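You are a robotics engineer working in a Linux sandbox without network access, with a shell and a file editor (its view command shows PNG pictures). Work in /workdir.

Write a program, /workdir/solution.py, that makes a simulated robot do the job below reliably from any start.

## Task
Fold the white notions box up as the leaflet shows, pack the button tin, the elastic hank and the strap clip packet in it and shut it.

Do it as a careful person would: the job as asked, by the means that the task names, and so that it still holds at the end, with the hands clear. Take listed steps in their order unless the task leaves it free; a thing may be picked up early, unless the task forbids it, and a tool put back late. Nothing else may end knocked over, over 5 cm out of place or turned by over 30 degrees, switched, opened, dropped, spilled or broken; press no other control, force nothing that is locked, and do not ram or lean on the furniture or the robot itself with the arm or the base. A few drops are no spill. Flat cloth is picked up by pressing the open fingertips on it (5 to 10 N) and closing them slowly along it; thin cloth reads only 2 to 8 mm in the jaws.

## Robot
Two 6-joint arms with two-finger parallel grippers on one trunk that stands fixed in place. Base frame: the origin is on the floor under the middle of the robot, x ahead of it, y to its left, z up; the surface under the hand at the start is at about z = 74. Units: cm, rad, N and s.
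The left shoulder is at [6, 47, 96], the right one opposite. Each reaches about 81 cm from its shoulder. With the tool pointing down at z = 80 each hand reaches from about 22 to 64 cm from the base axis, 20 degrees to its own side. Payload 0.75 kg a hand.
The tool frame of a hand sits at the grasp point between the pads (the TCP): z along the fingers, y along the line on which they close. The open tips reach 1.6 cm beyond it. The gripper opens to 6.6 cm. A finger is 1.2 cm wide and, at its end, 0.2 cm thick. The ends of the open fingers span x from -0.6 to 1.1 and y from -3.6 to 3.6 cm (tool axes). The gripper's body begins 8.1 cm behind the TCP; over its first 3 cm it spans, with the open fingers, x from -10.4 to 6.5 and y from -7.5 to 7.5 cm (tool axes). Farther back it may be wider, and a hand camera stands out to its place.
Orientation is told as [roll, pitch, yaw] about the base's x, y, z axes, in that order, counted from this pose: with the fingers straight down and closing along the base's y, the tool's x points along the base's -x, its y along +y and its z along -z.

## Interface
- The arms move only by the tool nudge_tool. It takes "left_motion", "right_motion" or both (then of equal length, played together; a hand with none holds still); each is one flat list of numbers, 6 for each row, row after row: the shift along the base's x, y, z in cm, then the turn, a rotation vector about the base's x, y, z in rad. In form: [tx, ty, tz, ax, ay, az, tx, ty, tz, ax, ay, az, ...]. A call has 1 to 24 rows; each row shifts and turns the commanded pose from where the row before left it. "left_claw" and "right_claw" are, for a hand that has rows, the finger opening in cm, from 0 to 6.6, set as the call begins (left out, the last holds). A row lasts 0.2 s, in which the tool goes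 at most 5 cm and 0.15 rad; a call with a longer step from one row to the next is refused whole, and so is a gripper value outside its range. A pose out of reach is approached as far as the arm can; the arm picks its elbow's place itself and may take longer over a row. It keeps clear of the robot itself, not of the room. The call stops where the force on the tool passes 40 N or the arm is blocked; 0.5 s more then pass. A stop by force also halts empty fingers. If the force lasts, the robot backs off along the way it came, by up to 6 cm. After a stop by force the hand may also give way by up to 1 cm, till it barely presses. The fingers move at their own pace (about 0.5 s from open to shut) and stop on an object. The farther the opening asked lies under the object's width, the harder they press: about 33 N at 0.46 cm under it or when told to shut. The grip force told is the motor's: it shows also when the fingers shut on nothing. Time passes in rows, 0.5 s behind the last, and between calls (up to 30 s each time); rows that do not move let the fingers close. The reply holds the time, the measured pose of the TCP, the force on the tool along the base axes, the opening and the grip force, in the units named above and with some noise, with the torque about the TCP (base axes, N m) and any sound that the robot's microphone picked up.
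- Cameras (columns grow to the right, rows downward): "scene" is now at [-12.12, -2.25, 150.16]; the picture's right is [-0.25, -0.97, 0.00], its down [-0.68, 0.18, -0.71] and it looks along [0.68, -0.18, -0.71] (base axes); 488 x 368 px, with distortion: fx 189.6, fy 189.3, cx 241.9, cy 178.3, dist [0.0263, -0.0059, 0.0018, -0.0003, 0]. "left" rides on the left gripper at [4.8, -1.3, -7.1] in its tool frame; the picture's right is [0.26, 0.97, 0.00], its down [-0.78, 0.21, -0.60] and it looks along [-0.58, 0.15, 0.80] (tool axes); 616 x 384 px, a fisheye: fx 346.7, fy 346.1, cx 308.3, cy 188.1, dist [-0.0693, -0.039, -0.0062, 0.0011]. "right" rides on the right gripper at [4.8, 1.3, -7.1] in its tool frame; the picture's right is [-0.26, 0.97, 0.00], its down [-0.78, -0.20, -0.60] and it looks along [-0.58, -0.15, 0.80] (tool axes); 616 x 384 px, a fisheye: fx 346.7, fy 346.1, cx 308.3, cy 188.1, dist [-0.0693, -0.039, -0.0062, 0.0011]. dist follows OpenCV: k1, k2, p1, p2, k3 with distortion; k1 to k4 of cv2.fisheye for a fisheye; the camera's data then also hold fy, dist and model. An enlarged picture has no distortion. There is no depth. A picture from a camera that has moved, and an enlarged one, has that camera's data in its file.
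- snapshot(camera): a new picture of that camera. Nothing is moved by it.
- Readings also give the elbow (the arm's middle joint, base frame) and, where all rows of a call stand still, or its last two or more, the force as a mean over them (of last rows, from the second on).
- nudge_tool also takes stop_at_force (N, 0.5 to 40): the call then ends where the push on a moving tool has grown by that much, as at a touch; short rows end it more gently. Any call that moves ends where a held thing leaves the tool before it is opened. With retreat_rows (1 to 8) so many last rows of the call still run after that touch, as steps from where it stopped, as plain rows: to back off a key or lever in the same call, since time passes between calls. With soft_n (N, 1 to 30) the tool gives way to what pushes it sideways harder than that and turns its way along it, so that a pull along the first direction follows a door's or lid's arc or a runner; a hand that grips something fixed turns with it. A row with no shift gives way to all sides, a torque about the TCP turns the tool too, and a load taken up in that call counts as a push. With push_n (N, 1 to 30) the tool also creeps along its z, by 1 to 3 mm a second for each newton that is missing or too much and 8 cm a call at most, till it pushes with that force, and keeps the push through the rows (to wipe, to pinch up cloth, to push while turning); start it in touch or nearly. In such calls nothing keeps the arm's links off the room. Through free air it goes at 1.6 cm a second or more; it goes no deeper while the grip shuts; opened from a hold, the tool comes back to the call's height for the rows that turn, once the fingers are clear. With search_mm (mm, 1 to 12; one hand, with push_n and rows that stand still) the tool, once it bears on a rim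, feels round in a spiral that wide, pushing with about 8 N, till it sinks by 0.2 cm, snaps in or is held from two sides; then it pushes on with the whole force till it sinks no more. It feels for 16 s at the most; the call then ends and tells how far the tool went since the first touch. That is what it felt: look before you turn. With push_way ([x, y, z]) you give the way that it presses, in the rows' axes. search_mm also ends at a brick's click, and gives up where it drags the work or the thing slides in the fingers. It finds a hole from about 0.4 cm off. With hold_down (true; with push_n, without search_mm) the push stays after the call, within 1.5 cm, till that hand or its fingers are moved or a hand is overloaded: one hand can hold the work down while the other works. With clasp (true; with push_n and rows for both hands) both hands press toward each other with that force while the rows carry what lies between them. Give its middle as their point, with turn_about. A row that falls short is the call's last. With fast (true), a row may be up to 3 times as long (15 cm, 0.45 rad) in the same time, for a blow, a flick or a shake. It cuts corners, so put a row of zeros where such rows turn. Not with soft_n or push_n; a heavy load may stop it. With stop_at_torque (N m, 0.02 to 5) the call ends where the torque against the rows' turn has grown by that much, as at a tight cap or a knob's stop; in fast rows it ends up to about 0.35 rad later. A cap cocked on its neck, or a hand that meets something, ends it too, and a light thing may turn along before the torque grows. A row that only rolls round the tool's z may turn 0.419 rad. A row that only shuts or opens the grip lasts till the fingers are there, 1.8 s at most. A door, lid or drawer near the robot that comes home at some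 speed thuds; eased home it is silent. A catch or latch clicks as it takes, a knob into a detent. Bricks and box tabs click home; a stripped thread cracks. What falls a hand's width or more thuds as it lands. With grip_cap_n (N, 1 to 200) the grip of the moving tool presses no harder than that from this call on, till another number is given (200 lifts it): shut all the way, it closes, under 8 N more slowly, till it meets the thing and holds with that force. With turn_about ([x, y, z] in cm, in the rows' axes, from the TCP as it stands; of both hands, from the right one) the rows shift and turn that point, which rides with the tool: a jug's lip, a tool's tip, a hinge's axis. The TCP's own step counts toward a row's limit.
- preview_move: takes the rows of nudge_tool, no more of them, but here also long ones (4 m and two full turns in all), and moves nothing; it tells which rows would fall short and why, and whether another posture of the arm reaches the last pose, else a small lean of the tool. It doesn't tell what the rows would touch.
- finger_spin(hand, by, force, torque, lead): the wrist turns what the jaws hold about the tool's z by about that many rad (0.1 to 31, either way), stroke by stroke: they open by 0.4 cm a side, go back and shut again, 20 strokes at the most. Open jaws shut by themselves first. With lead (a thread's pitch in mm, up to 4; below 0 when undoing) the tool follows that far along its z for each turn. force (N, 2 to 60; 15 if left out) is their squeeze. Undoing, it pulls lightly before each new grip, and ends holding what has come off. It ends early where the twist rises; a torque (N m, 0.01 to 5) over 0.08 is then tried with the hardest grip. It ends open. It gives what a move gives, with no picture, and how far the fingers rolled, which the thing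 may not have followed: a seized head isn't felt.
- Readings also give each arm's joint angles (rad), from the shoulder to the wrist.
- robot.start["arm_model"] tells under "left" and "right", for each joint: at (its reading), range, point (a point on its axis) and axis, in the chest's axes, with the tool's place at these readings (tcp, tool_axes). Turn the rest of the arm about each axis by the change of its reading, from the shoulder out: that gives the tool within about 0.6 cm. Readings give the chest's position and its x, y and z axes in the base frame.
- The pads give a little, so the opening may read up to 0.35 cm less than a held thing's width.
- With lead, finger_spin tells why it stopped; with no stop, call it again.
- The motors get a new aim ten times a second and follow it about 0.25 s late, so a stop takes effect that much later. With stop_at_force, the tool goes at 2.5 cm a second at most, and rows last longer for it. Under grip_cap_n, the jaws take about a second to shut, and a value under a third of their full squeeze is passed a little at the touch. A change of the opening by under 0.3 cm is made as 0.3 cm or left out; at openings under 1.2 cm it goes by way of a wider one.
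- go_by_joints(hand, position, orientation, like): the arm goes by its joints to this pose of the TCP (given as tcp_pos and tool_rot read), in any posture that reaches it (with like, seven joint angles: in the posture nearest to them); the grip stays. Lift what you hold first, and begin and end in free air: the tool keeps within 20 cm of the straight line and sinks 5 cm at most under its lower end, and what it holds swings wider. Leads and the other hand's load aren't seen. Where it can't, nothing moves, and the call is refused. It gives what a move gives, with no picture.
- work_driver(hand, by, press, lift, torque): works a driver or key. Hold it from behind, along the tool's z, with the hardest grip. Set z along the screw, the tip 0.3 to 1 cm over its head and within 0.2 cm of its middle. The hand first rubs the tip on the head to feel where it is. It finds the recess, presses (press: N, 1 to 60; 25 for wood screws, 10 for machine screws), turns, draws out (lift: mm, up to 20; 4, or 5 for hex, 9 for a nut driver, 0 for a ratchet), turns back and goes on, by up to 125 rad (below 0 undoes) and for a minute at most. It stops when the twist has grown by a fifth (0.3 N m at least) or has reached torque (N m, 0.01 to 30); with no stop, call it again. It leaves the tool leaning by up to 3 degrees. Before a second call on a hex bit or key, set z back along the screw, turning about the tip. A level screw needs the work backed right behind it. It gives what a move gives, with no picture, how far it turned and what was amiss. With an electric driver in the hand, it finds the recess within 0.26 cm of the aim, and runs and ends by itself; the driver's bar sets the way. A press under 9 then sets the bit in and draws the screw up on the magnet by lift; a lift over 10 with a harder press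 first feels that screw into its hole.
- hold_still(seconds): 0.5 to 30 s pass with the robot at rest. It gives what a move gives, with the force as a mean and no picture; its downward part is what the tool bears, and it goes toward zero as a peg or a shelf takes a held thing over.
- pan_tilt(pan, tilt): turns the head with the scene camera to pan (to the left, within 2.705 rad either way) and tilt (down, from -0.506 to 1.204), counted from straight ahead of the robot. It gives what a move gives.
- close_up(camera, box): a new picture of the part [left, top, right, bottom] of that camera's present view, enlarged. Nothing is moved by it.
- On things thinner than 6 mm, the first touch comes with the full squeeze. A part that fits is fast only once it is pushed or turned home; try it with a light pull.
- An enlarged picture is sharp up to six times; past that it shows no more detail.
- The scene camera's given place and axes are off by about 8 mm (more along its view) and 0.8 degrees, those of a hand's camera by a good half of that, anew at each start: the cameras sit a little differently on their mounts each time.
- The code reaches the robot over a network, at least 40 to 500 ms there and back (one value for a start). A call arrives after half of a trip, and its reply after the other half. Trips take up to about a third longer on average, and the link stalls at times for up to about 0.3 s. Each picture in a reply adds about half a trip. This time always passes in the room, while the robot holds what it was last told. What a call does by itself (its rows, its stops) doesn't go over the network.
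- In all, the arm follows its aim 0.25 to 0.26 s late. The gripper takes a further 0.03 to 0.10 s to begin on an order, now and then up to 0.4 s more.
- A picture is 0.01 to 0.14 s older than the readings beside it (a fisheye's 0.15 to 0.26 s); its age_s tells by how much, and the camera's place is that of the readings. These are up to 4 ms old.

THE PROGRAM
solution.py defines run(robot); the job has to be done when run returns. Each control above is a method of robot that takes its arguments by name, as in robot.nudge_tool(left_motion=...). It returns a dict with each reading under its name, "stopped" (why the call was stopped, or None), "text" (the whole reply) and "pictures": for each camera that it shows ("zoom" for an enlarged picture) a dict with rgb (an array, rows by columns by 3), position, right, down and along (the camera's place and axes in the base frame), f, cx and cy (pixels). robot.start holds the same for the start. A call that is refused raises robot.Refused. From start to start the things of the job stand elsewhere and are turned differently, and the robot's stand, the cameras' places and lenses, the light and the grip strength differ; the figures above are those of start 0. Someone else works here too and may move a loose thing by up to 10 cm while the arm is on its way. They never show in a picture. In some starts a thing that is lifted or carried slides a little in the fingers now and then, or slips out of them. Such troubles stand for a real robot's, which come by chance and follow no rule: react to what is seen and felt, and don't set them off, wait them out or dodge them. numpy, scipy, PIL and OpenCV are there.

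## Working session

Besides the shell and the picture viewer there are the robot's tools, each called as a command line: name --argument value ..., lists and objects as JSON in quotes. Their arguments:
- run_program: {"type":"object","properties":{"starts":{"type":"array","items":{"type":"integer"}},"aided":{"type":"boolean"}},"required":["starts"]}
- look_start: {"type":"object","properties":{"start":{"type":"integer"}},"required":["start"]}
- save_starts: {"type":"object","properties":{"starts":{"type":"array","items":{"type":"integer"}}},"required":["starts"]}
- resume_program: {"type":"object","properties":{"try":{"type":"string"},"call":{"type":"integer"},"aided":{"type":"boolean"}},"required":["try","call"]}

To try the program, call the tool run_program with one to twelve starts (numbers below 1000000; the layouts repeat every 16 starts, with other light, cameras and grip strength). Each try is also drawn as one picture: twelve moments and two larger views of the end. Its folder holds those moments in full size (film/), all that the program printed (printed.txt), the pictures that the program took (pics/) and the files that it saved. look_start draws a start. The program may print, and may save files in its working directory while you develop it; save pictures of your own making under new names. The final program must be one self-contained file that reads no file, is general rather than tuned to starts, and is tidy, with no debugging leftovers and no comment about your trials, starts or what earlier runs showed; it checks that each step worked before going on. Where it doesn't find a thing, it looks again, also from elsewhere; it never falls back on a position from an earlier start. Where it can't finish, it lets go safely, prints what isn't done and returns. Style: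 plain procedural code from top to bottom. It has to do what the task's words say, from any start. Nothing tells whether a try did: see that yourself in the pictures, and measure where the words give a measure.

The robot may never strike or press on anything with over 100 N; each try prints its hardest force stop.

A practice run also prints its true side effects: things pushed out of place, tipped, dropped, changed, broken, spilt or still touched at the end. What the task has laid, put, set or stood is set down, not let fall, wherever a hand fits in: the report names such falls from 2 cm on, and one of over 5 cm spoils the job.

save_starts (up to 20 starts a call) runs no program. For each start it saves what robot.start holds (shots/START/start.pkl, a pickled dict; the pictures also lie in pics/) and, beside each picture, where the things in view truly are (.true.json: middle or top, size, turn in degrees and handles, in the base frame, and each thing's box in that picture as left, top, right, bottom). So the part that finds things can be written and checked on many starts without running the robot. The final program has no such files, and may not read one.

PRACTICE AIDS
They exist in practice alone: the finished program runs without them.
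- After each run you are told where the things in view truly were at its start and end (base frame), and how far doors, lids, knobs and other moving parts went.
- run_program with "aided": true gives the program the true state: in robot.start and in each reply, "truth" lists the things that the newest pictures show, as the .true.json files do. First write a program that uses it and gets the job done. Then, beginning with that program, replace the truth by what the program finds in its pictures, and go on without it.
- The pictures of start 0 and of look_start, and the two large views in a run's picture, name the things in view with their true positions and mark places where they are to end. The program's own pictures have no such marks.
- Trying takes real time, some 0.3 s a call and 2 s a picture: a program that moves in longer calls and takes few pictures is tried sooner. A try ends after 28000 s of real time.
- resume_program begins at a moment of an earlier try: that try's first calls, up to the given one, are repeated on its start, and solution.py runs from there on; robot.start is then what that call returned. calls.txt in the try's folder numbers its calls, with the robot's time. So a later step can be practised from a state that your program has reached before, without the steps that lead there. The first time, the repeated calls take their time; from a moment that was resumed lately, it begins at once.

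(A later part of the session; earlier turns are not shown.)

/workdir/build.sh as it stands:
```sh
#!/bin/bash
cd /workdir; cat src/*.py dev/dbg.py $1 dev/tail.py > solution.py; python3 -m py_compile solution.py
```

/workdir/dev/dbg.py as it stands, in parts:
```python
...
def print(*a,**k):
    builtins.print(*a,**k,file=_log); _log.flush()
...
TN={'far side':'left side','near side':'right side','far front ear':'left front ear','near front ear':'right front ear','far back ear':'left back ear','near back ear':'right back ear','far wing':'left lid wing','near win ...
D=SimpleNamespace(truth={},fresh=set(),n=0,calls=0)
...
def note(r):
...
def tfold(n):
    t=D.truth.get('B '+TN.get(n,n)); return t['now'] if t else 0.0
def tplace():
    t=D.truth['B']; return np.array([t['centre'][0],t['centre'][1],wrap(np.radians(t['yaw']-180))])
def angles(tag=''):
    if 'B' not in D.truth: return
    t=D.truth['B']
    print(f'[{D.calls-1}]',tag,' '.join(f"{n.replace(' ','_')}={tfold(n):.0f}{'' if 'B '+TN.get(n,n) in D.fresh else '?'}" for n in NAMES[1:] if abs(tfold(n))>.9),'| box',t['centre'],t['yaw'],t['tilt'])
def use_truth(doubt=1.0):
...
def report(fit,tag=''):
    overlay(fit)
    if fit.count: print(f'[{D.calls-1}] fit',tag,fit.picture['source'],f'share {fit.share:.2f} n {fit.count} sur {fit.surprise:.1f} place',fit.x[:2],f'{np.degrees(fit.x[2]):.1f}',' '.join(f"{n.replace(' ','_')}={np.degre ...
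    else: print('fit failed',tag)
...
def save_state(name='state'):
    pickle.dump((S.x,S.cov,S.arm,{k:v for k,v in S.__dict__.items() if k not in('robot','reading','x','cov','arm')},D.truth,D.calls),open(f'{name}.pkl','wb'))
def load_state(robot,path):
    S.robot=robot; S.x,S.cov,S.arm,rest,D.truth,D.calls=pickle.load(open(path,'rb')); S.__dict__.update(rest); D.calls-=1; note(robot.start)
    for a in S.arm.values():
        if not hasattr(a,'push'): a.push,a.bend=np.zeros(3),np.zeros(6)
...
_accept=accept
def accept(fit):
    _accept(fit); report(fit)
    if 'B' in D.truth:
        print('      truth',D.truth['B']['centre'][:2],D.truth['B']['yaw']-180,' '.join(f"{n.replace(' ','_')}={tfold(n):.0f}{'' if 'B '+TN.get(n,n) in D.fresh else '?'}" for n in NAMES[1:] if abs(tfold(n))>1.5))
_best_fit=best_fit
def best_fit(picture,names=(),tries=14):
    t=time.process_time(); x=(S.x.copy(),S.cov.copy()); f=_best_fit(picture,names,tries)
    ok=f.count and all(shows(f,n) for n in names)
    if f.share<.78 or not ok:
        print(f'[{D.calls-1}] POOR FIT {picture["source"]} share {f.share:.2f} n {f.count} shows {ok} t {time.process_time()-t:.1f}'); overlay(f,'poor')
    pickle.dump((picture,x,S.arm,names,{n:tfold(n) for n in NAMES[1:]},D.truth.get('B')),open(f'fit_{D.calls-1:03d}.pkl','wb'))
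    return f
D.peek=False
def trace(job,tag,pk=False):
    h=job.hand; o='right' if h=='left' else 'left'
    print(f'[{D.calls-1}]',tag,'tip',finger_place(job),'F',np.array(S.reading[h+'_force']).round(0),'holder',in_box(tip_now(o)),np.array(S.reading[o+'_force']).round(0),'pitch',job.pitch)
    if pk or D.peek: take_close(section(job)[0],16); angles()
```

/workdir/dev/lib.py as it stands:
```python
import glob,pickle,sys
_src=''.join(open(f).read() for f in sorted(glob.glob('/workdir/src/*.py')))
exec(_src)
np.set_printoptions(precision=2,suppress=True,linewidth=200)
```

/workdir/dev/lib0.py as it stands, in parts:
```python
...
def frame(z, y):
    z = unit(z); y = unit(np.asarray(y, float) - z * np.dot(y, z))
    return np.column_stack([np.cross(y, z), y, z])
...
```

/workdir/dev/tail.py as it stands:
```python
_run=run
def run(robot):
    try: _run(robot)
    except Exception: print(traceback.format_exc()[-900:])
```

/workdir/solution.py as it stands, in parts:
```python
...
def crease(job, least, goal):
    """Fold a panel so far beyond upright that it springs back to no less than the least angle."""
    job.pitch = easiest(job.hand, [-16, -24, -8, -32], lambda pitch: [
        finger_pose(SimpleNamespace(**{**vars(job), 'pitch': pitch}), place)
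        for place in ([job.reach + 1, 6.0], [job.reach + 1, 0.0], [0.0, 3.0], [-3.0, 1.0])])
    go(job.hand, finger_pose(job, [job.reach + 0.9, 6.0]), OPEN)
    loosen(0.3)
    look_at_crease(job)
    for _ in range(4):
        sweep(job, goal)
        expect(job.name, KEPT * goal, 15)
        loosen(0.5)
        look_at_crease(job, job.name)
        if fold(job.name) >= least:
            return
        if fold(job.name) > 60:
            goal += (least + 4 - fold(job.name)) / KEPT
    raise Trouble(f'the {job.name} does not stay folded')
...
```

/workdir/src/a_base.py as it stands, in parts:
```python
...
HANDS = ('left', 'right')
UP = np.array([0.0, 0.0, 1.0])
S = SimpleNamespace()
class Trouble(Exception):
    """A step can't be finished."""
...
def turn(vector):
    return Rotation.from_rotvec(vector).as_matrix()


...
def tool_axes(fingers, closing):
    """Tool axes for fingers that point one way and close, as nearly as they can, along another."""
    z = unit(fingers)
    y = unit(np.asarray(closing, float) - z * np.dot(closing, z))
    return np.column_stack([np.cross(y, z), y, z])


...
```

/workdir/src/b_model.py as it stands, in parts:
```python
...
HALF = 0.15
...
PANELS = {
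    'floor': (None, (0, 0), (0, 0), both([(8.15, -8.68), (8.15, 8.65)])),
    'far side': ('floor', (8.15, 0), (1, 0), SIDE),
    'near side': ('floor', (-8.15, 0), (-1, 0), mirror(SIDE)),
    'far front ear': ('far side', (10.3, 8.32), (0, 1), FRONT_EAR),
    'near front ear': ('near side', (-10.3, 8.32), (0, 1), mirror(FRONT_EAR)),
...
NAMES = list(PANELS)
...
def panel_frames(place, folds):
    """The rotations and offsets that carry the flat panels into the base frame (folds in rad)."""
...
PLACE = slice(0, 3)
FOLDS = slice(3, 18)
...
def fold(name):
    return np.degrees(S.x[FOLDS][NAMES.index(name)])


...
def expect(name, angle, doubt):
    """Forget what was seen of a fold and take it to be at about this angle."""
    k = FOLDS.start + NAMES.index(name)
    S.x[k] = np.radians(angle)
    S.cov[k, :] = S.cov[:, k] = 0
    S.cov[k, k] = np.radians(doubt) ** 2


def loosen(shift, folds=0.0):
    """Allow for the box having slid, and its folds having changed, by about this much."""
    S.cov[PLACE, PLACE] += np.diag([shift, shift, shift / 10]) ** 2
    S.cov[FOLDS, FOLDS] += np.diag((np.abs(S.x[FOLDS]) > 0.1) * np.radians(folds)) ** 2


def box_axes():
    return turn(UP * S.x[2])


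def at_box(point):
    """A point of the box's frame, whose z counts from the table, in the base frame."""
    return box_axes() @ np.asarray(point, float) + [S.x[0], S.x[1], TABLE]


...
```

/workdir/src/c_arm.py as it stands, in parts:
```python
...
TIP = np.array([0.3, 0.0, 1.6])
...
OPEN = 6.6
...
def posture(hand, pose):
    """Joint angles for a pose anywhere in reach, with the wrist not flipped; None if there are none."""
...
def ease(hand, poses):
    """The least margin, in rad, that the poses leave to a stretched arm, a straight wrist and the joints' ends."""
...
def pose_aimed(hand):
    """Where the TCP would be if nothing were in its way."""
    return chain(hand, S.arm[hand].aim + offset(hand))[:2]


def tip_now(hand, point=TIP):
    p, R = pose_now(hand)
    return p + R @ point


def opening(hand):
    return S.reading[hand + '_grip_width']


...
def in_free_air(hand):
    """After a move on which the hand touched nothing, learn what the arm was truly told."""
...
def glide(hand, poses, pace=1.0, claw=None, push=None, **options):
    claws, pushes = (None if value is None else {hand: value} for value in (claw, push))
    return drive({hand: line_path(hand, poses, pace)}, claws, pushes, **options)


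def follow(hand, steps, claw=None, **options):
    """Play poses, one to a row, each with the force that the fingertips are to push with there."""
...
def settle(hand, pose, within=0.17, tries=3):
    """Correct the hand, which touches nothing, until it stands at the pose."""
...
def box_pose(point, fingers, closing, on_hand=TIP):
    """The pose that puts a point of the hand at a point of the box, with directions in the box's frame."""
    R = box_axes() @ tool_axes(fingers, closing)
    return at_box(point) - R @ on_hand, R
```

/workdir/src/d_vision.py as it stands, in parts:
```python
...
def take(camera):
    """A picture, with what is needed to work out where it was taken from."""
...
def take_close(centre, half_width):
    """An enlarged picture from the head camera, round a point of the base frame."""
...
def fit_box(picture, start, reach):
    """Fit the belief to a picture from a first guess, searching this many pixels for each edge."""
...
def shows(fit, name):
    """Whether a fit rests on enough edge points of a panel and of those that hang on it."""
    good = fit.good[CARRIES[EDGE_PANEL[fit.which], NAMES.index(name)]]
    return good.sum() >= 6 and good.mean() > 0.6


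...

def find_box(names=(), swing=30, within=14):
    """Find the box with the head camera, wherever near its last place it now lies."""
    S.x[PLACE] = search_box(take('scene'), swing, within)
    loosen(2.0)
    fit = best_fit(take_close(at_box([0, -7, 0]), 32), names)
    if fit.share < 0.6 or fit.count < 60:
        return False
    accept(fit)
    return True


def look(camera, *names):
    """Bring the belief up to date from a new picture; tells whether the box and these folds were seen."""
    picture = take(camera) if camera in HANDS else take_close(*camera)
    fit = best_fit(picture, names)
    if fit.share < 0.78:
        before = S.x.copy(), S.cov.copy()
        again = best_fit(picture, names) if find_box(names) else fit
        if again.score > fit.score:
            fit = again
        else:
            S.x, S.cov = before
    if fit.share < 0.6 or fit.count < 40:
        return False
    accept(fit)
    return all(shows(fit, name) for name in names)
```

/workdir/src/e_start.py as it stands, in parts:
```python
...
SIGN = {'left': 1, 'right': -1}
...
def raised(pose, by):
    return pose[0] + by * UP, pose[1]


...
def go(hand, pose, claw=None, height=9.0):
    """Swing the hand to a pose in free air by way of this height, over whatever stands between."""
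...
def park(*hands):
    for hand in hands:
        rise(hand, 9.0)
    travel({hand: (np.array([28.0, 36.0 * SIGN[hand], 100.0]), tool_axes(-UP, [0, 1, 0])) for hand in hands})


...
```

```bash
cd /workdir; cat > src/f_crease.py <<'E'
# ---------------------------------------------------------------- holding the card down

PRESS = 20.0


def frames_now():
    return panel_frames(S.x[PLACE], S.x[FOLDS])


def on_panel(name, point):
    """Where a point of the flat blank, given with its height over the card's middle, now is."""
    Rs, ts = frames_now()
    return Rs[NAMES.index(name)] @ np.asarray(point, float) + ts[NAMES.index(name)]


def hold_down(hand, spot):
    """Press the shut fingertips on a spot of the card that lies on the table, leaning clear of the other hand."""
    pose = box_pose([*spot, 0.45], [0, -0.7 * SIGN[hand], -1], [0, 1, 0])
    go(hand, raised(pose, 1.5), 0.0)
    settle(hand, raised(pose, 1.5), 0.3)
    glide(hand, [pose], 0.7)
    S.holder = hand
    keep_holding()


def keep_holding():
    """Bring the holding hand's press back; a stop of the other hand takes it away."""
    if S.holder and not S.arm[S.holder].push.any():
        glide(S.holder, [pose_aimed(S.holder)] * 4, push=-PRESS * UP)


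def let_up():
    hand, S.holder = S.holder, None
    glide(hand, [pose_aimed(hand)] * 3 + [raised(pose_aimed(hand), 3.0)], 1.5, push=0)
    in_free_air(hand)
    park(hand)


# ---------------------------------------------------------------- folding a panel up

KEPT = 0.6


def crease_job(hand, name, at, reach, closing, pitch):
    """The hand meets the crease at this point, closing this way and pitched so; the edge lies that far out."""
    return SimpleNamespace(hand=hand, name=name, at=np.array(at), reach=reach, closing=closing, pitch=pitch)


def section(job):
    """Where the hand meets a crease, on the table, and the level way out across it."""
    return at_box([*job.at, 0]), box_axes() @ np.r_[PANELS[job.name][2], 0.0]


def ray(angle):
    return np.array([np.cos(np.radians(angle)), np.sin(np.radians(angle))])


def on_face(length, angle):
    """A point on a panel's outer face in the section across its crease: outwards, and up from the table."""
    return np.array([0, HALF]) + length * ray(angle) + HALF * ray(angle - 90)


def finger_corner(job, width=OPEN):
    """The lowest corner of the outer finger's pad, in the tool frame."""
    side = np.sign(np.dot(job.closing, PANELS[job.name][2]))
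    return np.array([TIP[0] - 0.5 * np.sign(job.pitch), side * width / 2, TIP[2]])


def finger_pose(job, place, roll=-8.0, width=OPEN):
    """The pose with the outer fingertip at a place of the section and the hand rolled inwards about the crease."""
    point, out = section(job)
    R = tool_axes(-UP, box_axes() @ np.r_[job.closing, 0.0]) @ turn([0, np.radians(job.pitch), 0])
    R = turn(np.cross(out, UP) * np.radians(roll)) @ R
    return point + place[0] * out + place[1] * UP - R @ finger_corner(job, width), R


def finger_place(job):
    """Where in the section the outer fingertip is."""
    point, out = section(job)
    off = tip_now(job.hand, finger_corner(job, opening(job.hand))) - point
    return np.array([off @ out, off[2]])


def come_down(hand, pose):
    """Bring the open hand from over a pose to just above it."""
    glide(hand, [raised(pose, max(1.0, pose_aimed(hand)[0][2] - pose[0][2])), raised(pose, 1.0)], 1.5, OPEN)
    in_free_air(hand)
    settle(hand, raised(pose, 1.0))


def raise_edge(job):
    """Pinch a flat panel's edge against a fingertip that is pressed on the card, and roll the hand to lift it."""
    hand, span = job.hand, OPEN - 0.5
    inner = np.array([job.reach - span, 2 * HALF])

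    def pose(roll, width):
        return finger_pose(job, inner + width * ray(roll), roll, width)

    come_down(hand, pose(-3.2, OPEN))
    glide(hand, [pose(-3.2, OPEN)], 0.6)
    stopped = glide(hand, [pose(-3.2, OPEN)] * 3, push=-18 * UP)
    trace(job, 'down')
    stopped = stopped or glide(hand, [pose(-3.2, span)] * 3 + [pose(roll, span) for roll in (-2.7, -2.2, -1.7)], 1.0,
                               span - 1.7, grip_cap_n=18)
    trace(job, 'pinched')
    for part in np.array_split(np.arange(0, 25, 3), 3 if D.peek else 1):
        stopped = stopped or glide(hand, [pose(roll, span - roll / 60) for roll in part], 3.0)
        trace(job, f'roll {part[-1]}')
    glide(hand, [pose_aimed(hand)], 3.0, OPEN, 0)
    glide(hand, [raised(pose(10, OPEN), 1.0), raised(pose(-8, OPEN), 6.5)], 2.0)
    in_free_air(hand)


def arc_step(job, start, angle):
    """The fingertip's place, and its push, for a panel that stood at the start angle and is now at this one.

    The pad first takes the panel's edge along by friction; the fingertip then gets under the panel's face.
    """
    first = min(1.1, on_face(job.reach, start)[1])
    under = np.interp(angle, [45, 80], [first, 1.1])
    edge, face = on_face(job.reach, angle) - [0, under], on_face(job.reach - 1.1, angle)
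    share = np.interp(angle, [70, 90], [0, 1])
    torque = min(angle - start, 18 + 0.07 * angle)
    force = torque / (job.reach - 1.1 * share) * ray(angle + 90) - np.interp(angle, [20, 80], [8, 1]) * ray(angle)
    return edge + share * (face - edge), force


def play(job, steps):
    out = section(job)[1]
    return follow(job.hand, [(finger_pose(job, place), force[0] * out + force[1] * UP) for place, force in steps])


def sweep(job, goal):
    """Fold a panel to the goal with the outer finger, keep it there till the crease has set, and let it go."""
    hand, start = job.hand, fold(job.name)
    place, force = arc_step(job, start, start)
    outside, down = place + [0.7, 0], np.array([0, -2.0 * (place[1] < 0.1)])
    come_down(hand, finger_pose(job, outside))
    stopped = play(job, [(outside + [0, 0.5], 0 * down)] + [(outside, down)] * 2
                   + [(outside + t * (place - outside), down + t * force) for t in (0.3, 0.6, 1, 1)])
    trace(job, 'at edge')
    angles = np.linspace(start, goal, int((goal - start) / 6) + 2)[1:]
    for part in (np.array_split(angles, 5) if D.peek else [angles]):
        stopped = stopped or play(job, [arc_step(job, start, angle) for angle in part])
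        trace(job, f'to {part[-1]:.0f} {arc_step(job, start, part[-1])[0]}')
    if not stopped:
        note(S.robot.hold_still(seconds=12))
        trace(job, 'held', True)
        play(job, [arc_step(job, angle, angle) for angle in np.linspace(goal, KEPT * goal - 10, 6)])
    clear = np.array([finger_place(job)[0] + 1.2, finger_place(job)[1]])
    glide(hand, [finger_pose(job, clear), finger_pose(job, [clear[0], 6.5])], 1.5, push=0)
    in_free_air(hand)


def look_at_crease(job, *guesses):
    """See a crease, which should be near one of these angles, from over it or, failing that, from elsewhere."""
    loosen(0.5)
    for place, roll in (([0.5, 6.5], -8), ([3.0, 10.0], 8), ([0.0, 14.0], -12)):
        glide(job.hand, [finger_pose(job, place, roll)], 2.0)
        in_free_air(job.hand)
        if look(job.hand, [{job.name: guess} for guess in guesses]):
            return
    raise Trouble(f'the {job.name} is not to be seen')


def crease(job, least, goal):
    """Fold a panel so far beyond upright that it springs back to no less than the least angle."""
    go(job.hand, finger_pose(job, [0.5, 6.5]), OPEN)
    look_at_crease(job, fold(job.name))
    for _ in range(9):
        start = fold(job.name)
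        if start >= least:
            return
        keep_holding()
        if job.reach * ray(start)[1] < 0.45:
            raise_edge(job)
            look_at_crease(job, 12, 0, 25)
        else:
            sweep(job, goal)
            look_at_crease(job, KEPT * goal, start, 70, 50, 30, 110)
            if 60 < fold(job.name) < least:
                goal += (least + 3 - fold(job.name)) / KEPT
    raise Trouble(f'the {job.name} does not stay folded')
E
python3 - <<'E'
s=open('/workdir/src/d_vision.py').read()
old=s[s.index("def best_fit("):s.index("def accept(")]
new='''def best_fit(picture, guesses=({},), tries=14):
    """The best of several fits. They start from guesses of some folds' angles and from places strewn widely."""
    for name, angle in guesses[0].items():
        expect(name, angle, 40)
    narrow = np.ones(len(S.x))
    narrow[[FOLDS.start + NAMES.index(name) for name in guesses[0]]] = 0.15
    strew = narrow[:, None] * np.linalg.cholesky(S.cov) @ np.random.default_rng(0).standard_normal((len(S.x), tries))
    best = None
    for n in range(tries):
        start = S.x + strew[:, n] * (n >= len(guesses))
        for name, angle in guesses[n % len(guesses)].items():
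            start[FOLDS.start + NAMES.index(name)] += np.radians(angle - fold(name))
        fit = fit_box(picture, start, 30)
        if best is None or fit.score > best.score:
            best = fit
        if n + 1 >= len(guesses) and best.share > 0.88 and best.surprise < 4 and all(shows(best, k) for k in guesses[0]):
            break
    return best


'''
s=s.replace(old,new)
s=s.replace("def find_box(names=(), swing","def find_box(guesses=({},), swing").replace("32), names)","32), guesses)")
old=s[s.index("def look("):]
new='''def look(camera, guesses=({},)):
    """Bring the belief up to date from a new picture; tells whether the box and the folds guessed at were seen."""
    picture = take(camera) if camera in HANDS else take_close(*camera)
    fit = best_fit(picture, guesses)
    if fit.share < 0.78:
        before = S.x.copy(), S.cov.copy()
        again = best_fit(picture, guesses) if find_box(guesses) else fit
        if again.score > fit.score:
            fit = again
        else:
            S.x, S.cov = before
    if fit.share < 0.6 or fit.count < 40:
        return False
    accept(fit)
    return all(shows(fit, name) for name in guesses[0])
'''
s=s.replace(old,new)
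open('/workdir/src/d_vision.py','w').write(s)
s=open('/workdir/dev/dbg.py').read()
s=s.replace("def best_fit(picture,names=(),tries=14):","def best_fit(picture,names=({},),tries=14):").replace("all(shows(f,n) for n in names)","all(shows(f,n) for n in names[0])")
s=s.replace("    for a in S.arm.values():","    if not hasattr(S,'holder'): S.holder=None\n    for a in S.arm.values():")
s=s[:s.index("def trace(")]+'''def trace(job,tag,pk=False):
    h=job.hand; o='right' if h=='left' else 'left'; point,out=section(job); w=opening(h)
    v=tip_now(h,finger_corner(job,w)*[1,-1,1])-point
    print(f'[{D.calls-1}]',tag,'tip',finger_place(job),f'in ({v@out:.2f},{v[2]:.2f}) w {w} g {S.reading[h+"_grasp_force"]}','F',np.array(S.reading[h+'_force']).round(0),'H',np.array(S.reading[o+'_force']).round(0))
    if pk or D.peek: take_close(section(job)[0],16); angles()
'''
s=s.replace("""' '.join(f"{n.replace(' ','_')}={tfold(n):.0f}{'' if 'B '+TN.get(n,n) in D.fresh else '?'}" for n in NAMES[1:] if abs(tfold(n))>.9),'| box',t['centre'],t['yaw'],t['tilt'])""","""tstr(),'| box',t['centre'][:2],round(np.degrees(tplace()[2])),t['tilt'] or '')""")
s=s.replace("def angles(","""def ab(n): return ''.join(w[0] for w in n.split()).upper() if ' ' in n else n
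AB={n:ab(n) for n in NAMES}; AB['far wing']='fwing'; AB['near wing']='nwing'
def tstr(): return ' '.join(f"{AB[n]}={tfold(n):.0f}{'' if 'B '+TN.get(n,n) in D.fresh else '?'}" for n in NAMES[1:] if abs(tfold(n))>1.5)
def angles(""")
s=s.replace("""' '.join(f"{n.replace(' ','_')}={np.degrees(fit.x[FOLDS][k]):.0f}" for k,n in enumerate(NAMES) if abs(fit.x[FOLDS][k])>.03))""","""' '.join(f"{AB[n]}={np.degrees(fit.x[FOLDS][k]):.0f}" for k,n in enumerate(NAMES) if abs(fit.x[FOLDS][k])>.03))""")
i=s.index("        print('      truth'"); j=s.index("\n",i)
s=s[:i]+"        angles(' true')"+s[j:]
open('/workdir/dev/dbg.py','w').write(s)
E
cat > dev/e17.py <<'E'
def run(robot):
    load_state(robot,'/workdir/runs/030_start10/state.pkl')
    D.peek=True
    hold_down('right',(0,-4))
    crease(crease_job('left','near side',(-8.15,4),4.2,(-1,0),16),82,152)
    crease(crease_job('left','far side',(8.15,4),4.2,(-1,0),16),82,152)
    save_state(); print('saved at',D.calls-1)
E
python3 - <<'E'
exec(open('/workdir/dev/clear.py').read())
for cl in ([0,1,0],[0,-1,0]):
  for h,spot in (('right',(0,-4)),('left',(0,4))):
    pose=box_pose([*spot,.45],[0,-.7*SIGN[h],-1],cl); print(h,cl,pose[1][:,0],ease(h,[pose]),posture(h,pose))
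E
```

```text
right [0, 1, 0] [-1.  0.  0.] 0.41874736456537054 [0.81 0.79 1.55 0.92 0.52 0.06]
left [0, 1, 0] [-1.  0.  0.] 0.4153143978159076 [ 0.7   0.68  1.79  1.1   0.52 -0.25]
right [0, -1, 0] [1. 0. 0.] -1.0 None
left [0, -1, 0] [1. 0. 0.] 0.17800724448032756 [0.71 0.67 1.81 1.13 0.5  2.88]
```

```bash
cd /workdir; ./build.sh dev/e17.py; cat > last.sh <<'E'
#!/bin/bash
cd /workdir; cat $(ls -d runs/*|tail -1)/log.txt | awk '/^\[[0-9]+\]  .*\| box/ {sub(/^\[[0-9]+\] */,""); printf " >> %s", $0; next} {printf "\n%s", $0}' | sed 's/  */ /g; s/\[ /[/g; s/ \]/]/g; s/\. / /g; s/\.\]/]/g' | cut -c1-${1:-200}; echo
E
```

```text
(no output)
```

resume_program --try "030_start10" --call 45 --aided true

```text
start 10: the program ran to its end; ended at 251 s after 180 calls; force stops 0; side effects: notions box is still touched; picture: runs/038_start10/film.png
truly, at the start (base frame, cm): white notions box middle [40.4, 8.5, 74.1], turned 180.0 degrees; button tin middle [33.7, 36.0, 75.0], turned -88.0 degrees; white notions box inside top [40.4, 8.3, 74.3], turned 180.0 degrees; elastic hank middle [44.0, 38.2, 74.9], turned -96.0 degrees; strap clip packet middle [42.7, -33.1, 75.0], turned -77.0 degrees; white notions box inner wall middle [40.4, 24.2, 74.1], turned to 0.0 degrees (shut 90.0, open 0.0); white notions box wall top middle [40.4, 21.8, 74.1], turned to -0.0 degrees (shut 90.0, open 0.0); white notions box front wall middle [40.4, 19.3, 74.1], turned to -0.0 degrees (shut 90.0, open 0.0); white notions box right front ear middle [30.1, 19.5, 74.1], turned to -0.0 degrees (shut 90.0, open 0.0); white notions box left front ear middle [50.7, 19.5, 74.1], turned to -0.0 degrees (shut 90.0, open 0.0); white notions box right back ear middle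 [30.1, -2.3, 74.1], turned to 0.0 degrees (shut 90.0, open 0.0); white notions box right side middle [30.1, 8.5, 74.1], turned to 0.0 degrees (shut 90.0, open 0.0); white notions box right lid wing middle [31.0, -12.9, 74.1], turned to 0.0 degrees (shut 90.0, open 0.0); white notions box back wall middle [40.4, -2.4, 74.1], turned to -0.0 degrees (shut 90.0, open 0.0); white notions box lid middle [40.4, -12.7, 74.1], turned to 0.0 degrees (shut 90.0, open 0.0); white notions box left side middle [50.7, 8.4, 74.1], turned to 0.0 degrees (shut 90.0, open 0.0)
truly, at the end (base frame, cm): white notions box middle [36.4, 3.9, 74.1], turned -170.0 degrees; button tin middle [33.7, 36.0, 75.0], turned -88.0 degrees; white notions box inside top [36.4, 3.8, 74.3], turned -170.0 degrees; elastic hank middle [44.0, 38.2, 74.9], turned -96.0 degrees; strap clip packet middle [42.7, -33.1, 75.0], turned -77.0 degrees; white notions box left side middle [46.6, 5.8, 74.2], turned to 0.2 degrees (shut 90.0, open 0.0); white notions box back wall middle [38.4, -6.7, 74.2], turned to 0.3 degrees (shut 90.0, open 0.0); white notions box left front ear middle [44.6, 16.6, 74.2], turned to -0.0 degrees (shut 90.0, open 0.0); white notions box right side middle [28.3, 2.5, 76.3], turned to 88.6 degrees (shut 90.0, open 0.0); white notions box right back ear middle [29.5, -8.1, 76.3], turned to -19.5 degrees (shut 90.0, open 0.0); white notions box front wall middle [34.5, 14.6, 74.2], turned to 0.7 degrees (shut 90.0, open 0.0); white notions box left back ear middle [48.5, -4.8, 74.2], turned to 0.4 degrees (shut 90.0, open 0.0); white notions box wall top middle [34.0, 17.0, 74.2], turned to -0.0 degrees (shut 90.0, open 0.0); white notions box inner wall middle [33.6, 19.4, 74.2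], turned to -0.0 degrees (shut 90.0, open 0.0); white notions box lid middle [40.2, -16.8, 74.2], turned to -0.4 degrees (shut 90.0, open 0.0); white notions box left lid wing middle [49.5, -15.4, 74.2], turned to 0.1 degrees (shut 90.0, open 0.0)
truly, parts that move: white notions box inner wall turns from 90 (shut) to 0 (open) degrees: 0 at the start, 0 to 0 on the way, -0 at the end; white notions box wall top turns from 90 (shut) to 0 (open) degrees: -0 at the start, -0 to -0 on the way, -0 at the end; white notions box front wall turns from 90 (shut) to 0 (open) degrees: -0 at the start, -0 to 0.7 on the way, 0.7 at the end; white notions box right front ear turns from 90 (shut) to 0 (open) degrees: -0 at the start, -40.5 to -0 on the way, -19.5 at the end; white notions box left front ear turns from 90 (shut) to 0 (open) degrees: -0 at the start, -0 to -0 on the way, -0 at the end; white notions box right back ear turns from 90 (shut) to 0 (open) degrees: 0 at the start, -40.5 to 0.1 on the way, -19.5 at the end; white notions box right side turns from 90 (shut) to 0 (open) degrees: 0 at the start, 0 to 149.4 on the way, 88.6 at the end; white notions box right lid wing turns from 90 (shut) to 0 (open) degrees: 0 at the start, 0 to 0.1 on the way, 0.1 at the end
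```

```bash
cd /workdir; ./last.sh 200 | head -70
```

```text
[53] fit left share 1.00 n 170 sur 0.7 place [38.29 3.7] -0.6 >> true | box [38.4, 3.5] 0 
[57] down tip [4.73 -0.05] in (-1.80,0.28) w 6.54 g 0.0 F [-2 0 21] H [2 4 20] >> | box [38.4, 3.5] 0 
[59] pinched tip [4.19 0.03] in (-0.76,0.17) w 4.95 g 16.3 F [-10 9 24] H [2 2 21] >> | box [38.3, 3.5] 0 
[61] roll 6 tip [4.17 0.66] in (-0.69,0.16) w 4.88 g 15.0 F [-10 8 22] H [3 2 20] >> NS=10 | box [38.3, 3.4] 0 
[63] roll 15 tip [3.97 1.39] in (-0.64,0.17) w 4.77 g 11.2 F [-8 7 20] H [2 3 20] >> NS=20 | box [38.3, 3.4] 0 
[65] roll 24 tip [3.67 2.06] in (-0.64,0.19) w 4.7 g 9.7 F [-9 7 21] H [2 3 20] >> NS=30 | box [38.3, 3.4] 0 
[70] fit left share 1.00 n 166 sur 0.4 place [38.25 3.61] -0.6 NS=9 >> true NS=9 | box [38.3, 3.4] 0 
[72] at edge tip [4.06 -0.01] in (-2.47,0.96) w 6.6 g 0.1 F [-13 9 8] H [3 3 21] >> NS=9 | box [38.4, 3.4] 0 
[74] to 39 [3.36 2] tip [3.41 1.77] in (-3.12,2.72) w 6.6 g 0.1 F [-7 -2 -11] H [2 3 21] >> NS=34 | box [38.4, 3.4] 0 
[76] to 69 [1.66 3.05] tip [2.37 2.8] in (-4.16,3.72) w 6.6 g 0.3 F [-14 8 4] H [2 2 20] >> NS=54 | box [38.4, 3.4] 0 
[78] to 98 [-0.31 3.24] tip [-0.75 3.46] in (-7.27,4.44) w 6.6 g 0.1 F [-12 5 5] H [4 4 20] >> NS=102 | box [38.4, 3.4] 0 
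[80] to 128 [-1.8 2.68] tip [-2.12 2.76] in (-8.65,3.71) w 6.6 g 0.1 F [-7 3 6] H [4 3 21] >> NS=129 | box [38.4, 3.4] 0 
[82] to 152 [-2.67 1.74] tip [-2.75 2.1] in (-9.28,3.05) w 6.6 g 0.0 F [-12 11 19] H [4 3 20] >> NS=143 NFE=-17 NBE=-17 | box [38.4, 3.4] 0 
[84] held tip [-2.95 1.83] in (-9.48,2.76) w 6.6 g 0.2 F [-5 4 12] H [3 3 22] >> NS=149 NFE=-40 NBE=-40 | box [38.4, 3.4] 0 
[89] POOR FIT left share 0.79 n 119 shows False t 1.0
[89] fit left share 0.79 n 119 sur 0.9 place [38.61 3.65] -0.5 NS=89 >> true NS=89 NFE=-20 NBE=-20 | box [38.4, 3.4] 0 
[91] POOR FIT left share 0.69 n 86 shows False t 0.9
[93] POOR FIT scene share 0.76 n 219 shows False t 1.1
[93] fit scene share 0.76 n 219 sur 0.2 place [38.43 3.5] -0.4 NS=91 >> true NS=89 NFE=-20 NBE=-20 | box [38.4, 3.3] 0 
[93] POOR FIT left share 0.69 n 86 shows False t 0.9
[93] fit left share 0.69 n 86 sur 1.2 place [38.45 3.5] -0.4 NS=88 >> true NS=89 NFE=-20 NBE=-20 | box [38.4, 3.3] 0 
[95] fit left share 0.87 n 151 sur 2.0 place [38.43 3.53] -0.4 NS=88 >> true NS=89 NFE=-20 NBE=-20 | box [38.4, 3.3] 0 
[99] fit left share 0.98 n 173 sur 0.3 place [38.48 3.46] -0.5 NS=88 >> true NS=89 NFE=-20 NBE=-20 | box [38.4, 3.3] 0 
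[104] down tip [4.79 -0.12] in (-1.81,0.16) w 6.6 g 0.0 F [7 -7 19] H [2 3 20] >> NS=89 NFE=-20? NBE=-20 | box [38.4, 3.3] 0 
[106] pinched tip [3.95 0.03] in (-0.71,0.13) w 4.67 g 7.7 F [15 -11 6] H [2 2 22] >> FS=2 NS=89 NFE=-20? NBE=-20 | box [38.2, 3.4] 1 
[108] roll 6 tip [3.79 0.65] in (-0.83,0.15) w 4.64 g 7.1 F [15 -12 4] H [2 2 22] >> FS=10 NS=89 NFE=-20? NBE=-20 | box [38.1, 3.4] 1 
[110] roll 15 tip [3.22 1.32] in (-0.93,0.24) w 4.29 g 0.1 F [12 -9 4] H [2 2 22] >> NS=89 NFE=-20? NBE=-20 | box [38.1, 3.4] 1 
[112] roll 24 tip [2.85 1.99] in (-1.07,0.30) w 4.27 g 0.1 F [11 -8 5] H [2 3 22] >> NS=89 NFE=-20? NBE=-20 | box [38.1, 3.4] 1 
[117] fit left share 0.98 n 170 sur 1.0 place [38.12 3.53] 0.9 NS=88 >> true NS=89 NFE=-20 NBE=-20 | box [38.1, 3.4] 1 
[120] down tip [4.88 -0.14] in (-1.69,0.13) w 6.58 g 0.3 F [9 -7 18] H [2 3 20] >> NS=89 NFE=-20? NBE=-20 | box [38.1, 3.4] 1 
[122] pinched tip [4.01 0.06] in (-0.66,0.13) w 4.67 g 8.1 F [16 -12 6] H [1 1 22] >> FS=2 NS=89 NFE=-20? NBE=-20 | box [37.9, 3.5] 2 
[124] roll 6 tip [3.86 0.65] in (-0.76,0.17) w 4.65 g 7.6 F [16 -11 4] H [0 1 23] >> FS=10 NS=89 NFE=-20? NBE=-20 | box [37.8, 3.5] 3 
[126] roll 15 tip [3.3 1.31] in (-0.83,0.23) w 4.27 g 0.0 F [12 -9 6] H [2 2 22] >> NS=89 NFE=-20? NBE=-20 | box [37.8, 3.6] 3 
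[128] roll 24 tip [2.92 1.99] in (-0.99,0.30) w 4.26 g 0.1 F [10 -9 7] H [1 3 23] >> NS=89 NFE=-20? NBE=-20 | box [37.8, 3.6] 3 
[133] fit left share 0.97 n 167 sur 1.1 place [37.71 3.67] 2.6 NS=88 >> true NS=89 NFE=-20 NBE=-20 | box [37.8, 3.6] 3 
[136] down tip [4.65 -0.12] in (-1.85,0.16) w 6.5 g 0.0 F [5 -4 23] H [2 2 20] >> NS=89 NFE=-20? NBE=-20 | box [37.8, 3.6] 3 
[138] pinched tip [4.13 0.1] in (-0.60,0.15) w 4.73 g 8.6 F [15 -10 7] H [1 2 22] >> FS=2 NS=89 NFE=-20? NBE=-20 | box [37.6, 3.6] 4 
[140] roll 6 tip [3.97 0.73] in (-0.71,0.20) w 4.71 g 7.7 F [15 -10 6] H [0 2 23] >> FS=10 NS=89 NFE=-20? NBE=-20 | box [37.5, 3.6] 4 
[142] roll 15 tip [3.43 1.34] in (-0.74,0.25) w 4.32 g 0.1 F [12 -8 6] H [1 2 22] >> NS=89 NFE=-20? NBE=-20 | box [37.5, 3.6] 4 
[144] roll 24 tip [3.08 2.05] in (-0.87,0.34) w 4.3 g 0.1 F [11 -8 7] H [0 1 24] >> NS=89 NFE=-20? NBE=-20 | box [37.5, 3.6] 4 
[149] fit left share 0.94 n 162 sur 1.0 place [37.46 3.77] 4.0 NS=88 >> true NS=89 NFE=-20 NBE=-20 | box [37.5, 3.6] 5 
[152] down tip [4.59 -0.18] in (-1.94,0.13) w 6.54 g 0.1 F [0 0 23] H [1 2 22] >> NS=89 NFE=-20? NBE=-20 | box [37.5, 3.6] 5 
[154] pinched tip [4.13 0.03] in (-0.60,0.08) w 4.73 g 8.0 F [15 -10 7] H [-0 1 23] >> FS=2 NS=89 NFE=-20? NBE=-20 | box [37.3, 3.7] 5 
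[156] roll 6 tip [4.02 0.63] in (-0.66,0.11) w 4.71 g 8.0 F [14 -10 6] H [-1 2 23] >> FS=10 NS=89 NFE=-20? NBE=-20 | box [37.3, 3.7] 5 
[158] roll 15 tip [3.39 1.29] in (-0.79,0.19) w 4.32 g 0.1 F [10 -8 6] H [1 1 23] >> NS=89 NFE=-20? NBE=-20 | box [37.3, 3.7] 6 
[160] roll 24 tip [2.98 1.96] in (-0.96,0.25) w 4.3 g 0.1 F [11 -9 6] H [0 0 22] >> NS=89 NFE=-20? NBE=-20 | box [37.3, 3.7] 6 
[165] fit left share 0.95 n 167 sur 0.9 place [37.3 3.78] 5.1 NS=88 >> true NS=89 NFE=-20 NBE=-20 | box [37.3, 3.7] 6 
[169] down tip [4.67 -0.2] in (-1.93,0.08) w 6.6 g 0.1 F [1 -1 18] H [0 2 21] >> NS=89 NFE=-20? NBE=-20 | box [37.3, 3.7] 6 
[171] pinched tip [4.03 0] in (-0.68,0.08) w 4.71 g 7.7 F [16 -10 5] H [-0 1 23] >> FS=2 NS=89 NFE=-20? NBE=-20 | box [37.1, 3.8] 7 
[173] roll 6 tip [3.91 0.65] in (-0.73,0.13) w 4.67 g 7.5 F [16 -11 4] H [-1 1 23] >> FS=10 NS=89 NFE=-20? NBE=-20 | box [37.0, 3.8] 7 
[175] roll 15 tip [3.36 1.27] in (-0.83,0.18) w 4.33 g 0.0 F [11 -8 4] H [-1 2 23] >> NS=89 NFE=-20? NBE=-20 | box [37.0, 3.8] 7 
[177] roll 24 tip [2.93 1.95] in (-1.02,0.23) w 4.31 g 0.2 F [10 -8 4] H [-0 1 23] >> NS=89 NFE=-20? NBE=-20 | box [37.0, 3.8] 7 
[182] fit left share 0.93 n 162 sur 1.2 place [37.08 3.79] 6.5 NS=88 >> true NS=89 NFE=-20 NBE=-20 | box [37.0, 3.8] 7 
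[185] down tip [4.69 -0.17] in (-1.89,0.11) w 6.59 g 0.0 F [5 -4 22] H [0 2 21] >> NS=89 NFE=-20? NBE=-20 | box [37.0, 3.8] 7 
[187] pinched tip [4.12 0.06] in (-0.54,0.11) w 4.66 g 8.2 F [16 -12 6] H [-1 2 24] >> FS=2 NS=89 NFE=-20? NBE=-20 | box [36.9, 3.8] 8 
[189] roll 6 tip [3.96 0.65] in (-0.66,0.16) w 4.64 g 7.6 F [15 -12 4] H [-0 2 23] >> FS=10 NS=89 NFE=-20? NBE=-20 | box [36.8, 3.9] 8 
[191] roll 15 tip [3.38 1.3] in (-0.75,0.22) w 4.27 g 0.0 F [11 -7 8] H [-1 2 23] >> NS=89 NFE=-20? NBE=-20 | box [36.7, 3.9] 9 
[193] roll 24 tip [2.92 1.97] in (-0.96,0.28) w 4.24 g 0.1 F [11 -9 6] H [-0 2 23] >> NS=89 NFE=-20? NBE=-20 | box [36.7, 3.9] 9 
[198] fit left share 0.93 n 162 sur 1.0 place [36.89 3.99] 8.1 NS=88 >> true NS=89 NFE=-20 NBE=-20 | box [36.7, 3.9] 9 
[202] down tip [4.65 -0.16] in (-1.90,0.17) w 6.56 g 0.0 F [-2 1 22] H [0 2 22] >> NS=89 NFE=-20? NBE=-20 | box [36.7, 3.9] 9 
[204] pinched tip [4.08 0.04] in (-0.59,0.12) w 4.67 g 8.1 F [15 -10 6] H [-1 2 24] >> FS=2 NS=89 NFE=-20? NBE=-20 | box [36.6, 3.9] 9 
[206] roll 6 tip [4 0.62] in (-0.62,0.12) w 4.65 g 7.3 F [15 -12 5] H [-1 2 23] >> FS=10 NS=89 NFE=-20? NBE=-20 | box [36.6, 3.9] 9 
[208] roll 15 tip [3.45 1.3] in (-0.69,0.23) w 4.28 g 0.0 F [12 -9 6] H [-1 1 23] >> NS=89 NFE=-20? NBE=-20 | box [36.6, 3.9] 9 
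[210] roll 24 tip [3.09 1.98] in (-0.83,0.29) w 4.27 g 0.1 F [11 -10 5] H [-1 1 24] >> NS=89 NFE=-20? NBE=-20 | box [36.6, 3.9] 9 
[215] fit left share 0.92 n 160 sur 0.9 place [36.7 3.97] 8.9 NS=88 >> true NS=89 NFE=-20 NBE=-20 | box [36.6, 3.9] 9 
[218] down tip [4.76 -0.14] in (-1.77,0.12) w 6.54 g 0.1 F [7 -6 21] H [0 2 21] >> NS=89 NFE=-20? NBE=-20 | box [36.6, 3.9] 9 
[220] pinched tip [4.15 0.05] in (-0.52,0.13) w 4.67 g 7.7 F [15 -11 6] H [-1 2 23] >> FS=2 NS=89 NFE=-20? NBE=-20 | box [36.5, 3.9] 10 
[222] roll 6 tip [4.05 0.66] in (-0.56,0.18) w 4.64 g 7.2 F [14 -11 5] H [-2 2 23] >> FS=9 NS=89 NFE=-20? NBE=-20 | box [36.4, 3.9] 10 
[224] roll 15 tip [3.4 1.33] in (-0.74,0.24) w 4.28 g 0.1 F [10 -8 8] H [-1 1 23] >> NS=89 NFE=-20? NBE=-20 | box [36.4, 3.9] 10 
```

```bash
cd /workdir; python3 - <<'E'
s=open('/workdir/src/f_crease.py').read()
old=s[s.index("    come_down(hand, pose(-3.2"):s.index("def arc_step(")]
new='''    come_down(hand, pose(-2.6, OPEN))
    glide(hand, [pose(-2.6, OPEN)], 0.6)
    stopped = glide(hand, [pose(-2.6, OPEN)] * 3, push=-18 * UP)
    trace(job, 'down')
    stopped = stopped or glide(hand, [pose(-2.6, span)] * 2 + [pose(roll, span) for roll in (-2.2, -1.8)], 1.0,
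                               span - 0.8, grip_cap_n=10)
    trace(job, 'touched')
    span = opening(hand)
    inner[0] = finger_place(job)[0] - span
    stopped = stopped or glide(hand, [pose(roll, span) for roll in (-1, 0, 1)], 1.0, span - 1.4, -20 * UP, grip_cap_n=17)
    trace(job, 'pinched')
    for part in np.array_split(np.arange(3, 28, 3), 3 if D.peek else 1):
        stopped = stopped or glide(hand, [pose(roll, span - roll / 60) for roll in part], 3.0)
        trace(job, f'roll {part[-1]}')
    glide(hand, [pose_aimed(hand)], 3.0, OPEN, 0)
    glide(hand, [raised(pose(10, OPEN), 1.0), raised(pose(-8, OPEN), 6.5)], 2.0)
    in_free_air(hand)


'''
s=s.replace(old,new)
s=s.replace("for _ in range(9):","for _ in range(4):")
open('/workdir/src/f_crease.py','w').write(s)
E
cat > dev/e17.py <<'E'
def run(robot):
    load_state(robot,'/workdir/runs/030_start10/state.pkl')
    D.peek=True
    hold_down('right',(0,-4))
    crease(crease_job('left','far side',(8.15,4),4.2,(-1,0),16),78,140)
    crease(crease_job('left','near side',(-8.15,4),4.2,(-1,0),16),78,140)
    save_state(); print('saved at',D.calls-1)
E
./build.sh dev/e17.py
```

```text
(no output)
```

resume_program --try "030_start10" --call 45 --aided true

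```text
start 10: the program ran to its end; ended at 145 s after 85 calls; force stops 0; side effects: notions box is still touched; picture: runs/039_start10/film.png
truly, at the start (base frame, cm): white notions box middle [40.4, 8.5, 74.1], turned 180.0 degrees; button tin middle [33.7, 36.0, 75.0], turned -88.0 degrees; white notions box inside top [40.4, 8.3, 74.3], turned 180.0 degrees; elastic hank middle [44.0, 38.2, 74.9], turned -96.0 degrees; strap clip packet middle [42.7, -33.1, 75.0], turned -77.0 degrees; white notions box inner wall middle [40.4, 24.2, 74.1], turned to 0.0 degrees (shut 90.0, open 0.0); white notions box wall top middle [40.4, 21.8, 74.1], turned to -0.0 degrees (shut 90.0, open 0.0); white notions box front wall middle [40.4, 19.3, 74.1], turned to -0.0 degrees (shut 90.0, open 0.0); white notions box right front ear middle [30.1, 19.5, 74.1], turned to -0.0 degrees (shut 90.0, open 0.0); white notions box left front ear middle [50.7, 19.5, 74.1], turned to -0.0 degrees (shut 90.0, open 0.0); white notions box right back ear middle [30.1, -2.3, 74.1], turned to 0.0 degrees (shut 90.0, open 0.0); white notions box right side middle [30.1, 8.5, 74.1], turned to 0.0 degrees (shut 90.0, open 0.0); white notions box right lid wing middle [31.0, -12.9, 74.1], turned to 0.0 degrees (shut 90.0, open 0.0); white notions box back wall middle [40.4, -2.4, 74.1], turned to -0.0 degrees (shut 90.0, open 0.0); white notions box lid middle [40.4, -12.7, 74.1], turned to 0.0 degrees (shut 90.0, open 0.0); white notions box left side middle [50.7, 8.4, 74.1], turned to 0.0 degrees (shut 90.0, open 0.0)
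truly, at the end (base frame, cm): white notions box middle [37.4, 3.6, 74.1], turned -176.0 degrees; button tin middle [33.7, 36.0, 75.0], turned -88.0 degrees; white notions box inside top [37.5, 3.4, 74.3], turned -176.0 degrees; elastic hank middle [44.0, 38.2, 74.9], turned -96.0 degrees; strap clip packet middle [42.7, -33.1, 75.0], turned -77.0 degrees; white notions box back wall middle [38.3, -7.2, 74.2], turned to 0.3 degrees (shut 90.0, open 0.0); white notions box left side middle [47.7, 4.4, 74.2], turned to 0.1 degrees (shut 90.0, open 0.0); white notions box left back ear middle [48.5, -6.3, 74.2], turned to 0.3 degrees (shut 90.0, open 0.0); white notions box right side middle [27.2, 2.8, 74.2], turned to 0.1 degrees (shut 90.0, open 0.0); white notions box left front ear middle [46.9, 15.4, 74.2], turned to 0.0 degrees (shut 90.0, open 0.0); white notions box right back ear middle [28.0, -7.9, 74.2], turned to 0.1 degrees (shut 90.0, open 0.0); white notions box front wall middle [36.6, 14.4, 74.2], turned to 0.4 degrees (shut 90.0, open 0.0); white notions box wall top middle [36.4, 16.9, 74.2], turned to -0.0 degrees (shut 90.0, open 0.0); white notions box inner wall middle [36.2, 19.3, 74.2], turned to -0.0 degrees (shut 90.0, open 0.0); white notions box lid middle [39.1, -17.4, 74.2], turned to -0.3 degrees (shut 90.0, open 0.0); white notions box left lid wing middle [48.4, -17.0, 74.2], turned to 0.1 degrees (shut 90.0, open 0.0)
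truly, parts that move: white notions box inner wall turns from 90 (shut) to 0 (open) degrees: 0 at the start, 0 to 0 on the way, -0 at the end; white notions box wall top turns from 90 (shut) to 0 (open) degrees: -0 at the start, -0 to -0 on the way, -0 at the end; white notions box front wall turns from 90 (shut) to 0 (open) degrees: -0 at the start, -0 to 0.4 on the way, 0.4 at the end; white notions box right front ear turns from 90 (shut) to 0 (open) degrees: -0 at the start, -0 to -0 on the way, 0 at the end; white notions box left front ear turns from 90 (shut) to 0 (open) degrees: -0 at the start, -0 to -0 on the way, 0 at the end; white notions box right back ear turns from 90 (shut) to 0 (open) degrees: 0 at the start, 0 to 0.1 on the way, 0.1 at the end; white notions box right side turns from 90 (shut) to 0 (open) degrees: 0 at the start, 0 to 0.1 on the way, 0.1 at the end; white notions box right lid wing turns from 90 (shut) to 0 (open) degrees: 0 at the start, 0 to 0.1 on the way, 0.1 at the end
```

```bash
cd /workdir; ./last.sh 200 | head -40
```

```text
[53] fit left share 1.00 n 184 sur 0.6 place [38.54 3.51] -0.1 >> true | box [38.3, 3.4] 0 
[58] down tip [4.62 -0.1] in (-1.93,0.15) w 6.56 g 0.1 F [-7 3 20] H [3 5 18] >> | box [38.3, 3.4] 0 
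[60] touched tip [4.16 0.03] in (-1.85,0.16) w 6.01 g 8.6 F [3 -3 8] H [3 4 22] >> FS=2 | box [38.3, 3.4] 0 
[62] pinched tip [3.92 0.31] in (-0.93,0.18) w 4.85 g 7.8 F [13 -12 8] H [2 4 20] >> FS=4 | box [38.2, 3.4] 1 
[64] roll 9 tip [3.44 0.92] in (-0.96,0.21) w 4.46 g 0.1 F [13 -10 9] H [3 4 21] >> | box [38.1, 3.5] 1 
[66] roll 18 tip [3.15 1.64] in (-1.06,0.29) w 4.43 g 0.0 F [10 -9 8] H [2 5 19] >> | box [38.1, 3.5] 1 
[68] roll 27 tip [2.76 2.31] in (-1.19,0.34) w 4.42 g 0.1 F [10 -9 10] H [3 4 20] >> | box [38.1, 3.5] 1 
[73] fit left share 1.00 n 182 sur 0.9 place [38.17 3.57] 0.8 >> true | box [38.1, 3.4] 1 
[79] down tip [4.59 -0.15] in (-1.98,0.11) w 6.58 g 0.1 F [-1 -1 19] H [3 5 19] >> | box [38.1, 3.4] 1 
[81] touched tip [4.31 -0.04] in (-1.97,0.11) w 6.28 g 7.6 F [14 -10 8] H [1 3 21] >> | box [38.1, 3.4] 1 
[83] pinched tip [4.12 0.28] in (-1.10,0.15) w 5.22 g 8.8 F [14 -10 10] H [2 4 21] >> FS=5 | box [37.9, 3.5] 2 
[85] roll 9 tip [3.9 0.96] in (-1.23,0.18) w 5.19 g 7.2 F [14 -13 7] H [2 3 21] >> FS=13 | box [37.9, 3.5] 2 
[87] roll 18 tip [3.25 1.68] in (-1.33,0.25) w 4.79 g 0.1 F [13 -10 8] H [1 3 22] >> | box [37.9, 3.5] 2 
[89] roll 27 tip [2.78 2.41] in (-1.50,0.31) w 4.77 g 0.1 F [11 -11 8] H [2 3 21] >> | box [37.9, 3.5] 2 
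[94] fit left share 1.00 n 185 sur 0.8 place [37.99 3.6] 2.0 >> true | box [37.8, 3.5] 2 
[97] down tip [4.54 -0.03] in (-1.98,0.22) w 6.52 g 0.1 F [2 -4 20] H [2 3 21] >> | box [37.8, 3.5] 2 
[99] touched tip [4.25 0.06] in (-1.89,0.22) w 6.14 g 8.1 F [12 -11 9] H [1 2 22] >> | box [37.8, 3.5] 2 
[101] pinched tip [4.04 0.4] in (-0.99,0.24) w 5.03 g 8.9 F [14 -11 9] H [0 2 21] >> FS=5 | box [37.7, 3.5] 3 
[103] roll 9 tip [3.55 0.97] in (-1.02,0.26) w 4.63 g 0.0 F [12 -9 9] H [1 2 21] >> | box [37.6, 3.6] 3 
[105] roll 18 tip [3.21 1.73] in (-1.17,0.35) w 4.6 g 0.1 F [12 -10 8] H [1 3 22] >> | box [37.6, 3.6] 3 
[107] roll 27 tip [2.8 2.44] in (-1.29,0.42) w 4.56 g 0.1 F [10 -10 9] H [1 2 23] >> | box [37.6, 3.6] 3 
[112] fit left share 1.00 n 182 sur 0.7 place [37.77 3.66] 3.2 >> true | box [37.6, 3.6] 3 
[115] down tip [4.58 -0.09] in (-1.99,0.15) w 6.58 g 0.2 F [-1 -1 19] H [2 3 22] >> | box [37.6, 3.6] 3 
[117] touched tip [4.25 0] in (-1.92,0.14) w 6.17 g 8.1 F [11 -10 6] H [-0 2 23] >> FS=2 | box [37.6, 3.6] 3 
[119] pinched tip [4.07 0.33] in (-0.99,0.17) w 5.06 g 8.8 F [15 -12 8] H [0 2 22] >> FS=5 | box [37.5, 3.6] 4 
[121] roll 9 tip [3.55 0.87] in (-1.03,0.19) w 4.64 g 0.1 F [12 -10 8] H [0 2 22] >> | box [37.5, 3.6] 4 
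[123] roll 18 tip [3.26 1.63] in (-1.15,0.27) w 4.61 g 0.0 F [12 -10 8] H [1 2 22] >> | box [37.5, 3.6] 4 
[125] roll 27 tip [2.83 2.35] in (-1.29,0.31) w 4.6 g 0.0 F [9 -9 8] H [0 2 22] >> | box [37.5, 3.6] 4 
[130] fit left share 1.00 n 184 sur 0.5 place [37.69 3.69] 4.0 >> true | box [37.4, 3.6] 4 
Traceback (most recent call last):
 File "solution.py", line 1229, in run
 try: _run(robot)
 ~~~~^^^^^^^
 File "solution.py", line 1224, in run
 crease(crease_job('left','far side',(8.15,4),4.2,(-1,0),16),78,140)
 ~~~~~~^^^^^^^^^^^^^^^^^^^^^^^^^^^^^^^^^^^^^^^^^^^^^^^^^^^^^^^^^^^^^
 File "solution.py", line 1125, in crease
 raise Trouble(f'the {job.name} does not stay folded')
<run_path>.Trouble: the far side does not stay folded
```

```bash
cd /workdir; python3 - <<'E'
s=open('/workdir/src/f_crease.py').read()
s=s.replace("""    stopped = stopped or glide(hand, [pose(roll, span) for roll in (-1, 0, 1)], 1.0, span - 1.4, -20 * UP, grip_cap_n=17)
""","""    press = 18 + np.clip(22 - S.reading[hand + '_force'][2], 0, 14)
    stopped = stopped or glide(hand, [pose(-1.5, span)] * 3, push=-press * UP)
    trace(job, f'press {press}')
    stopped = stopped or glide(hand, [pose(roll, span) for roll in (-1, 0, 1)], 1.0, span - 1.4, grip_cap_n=17)
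""")
open('/workdir/src/f_crease.py','w').write(s)
E
./build.sh dev/e17.py
```

```text
(no output)
```

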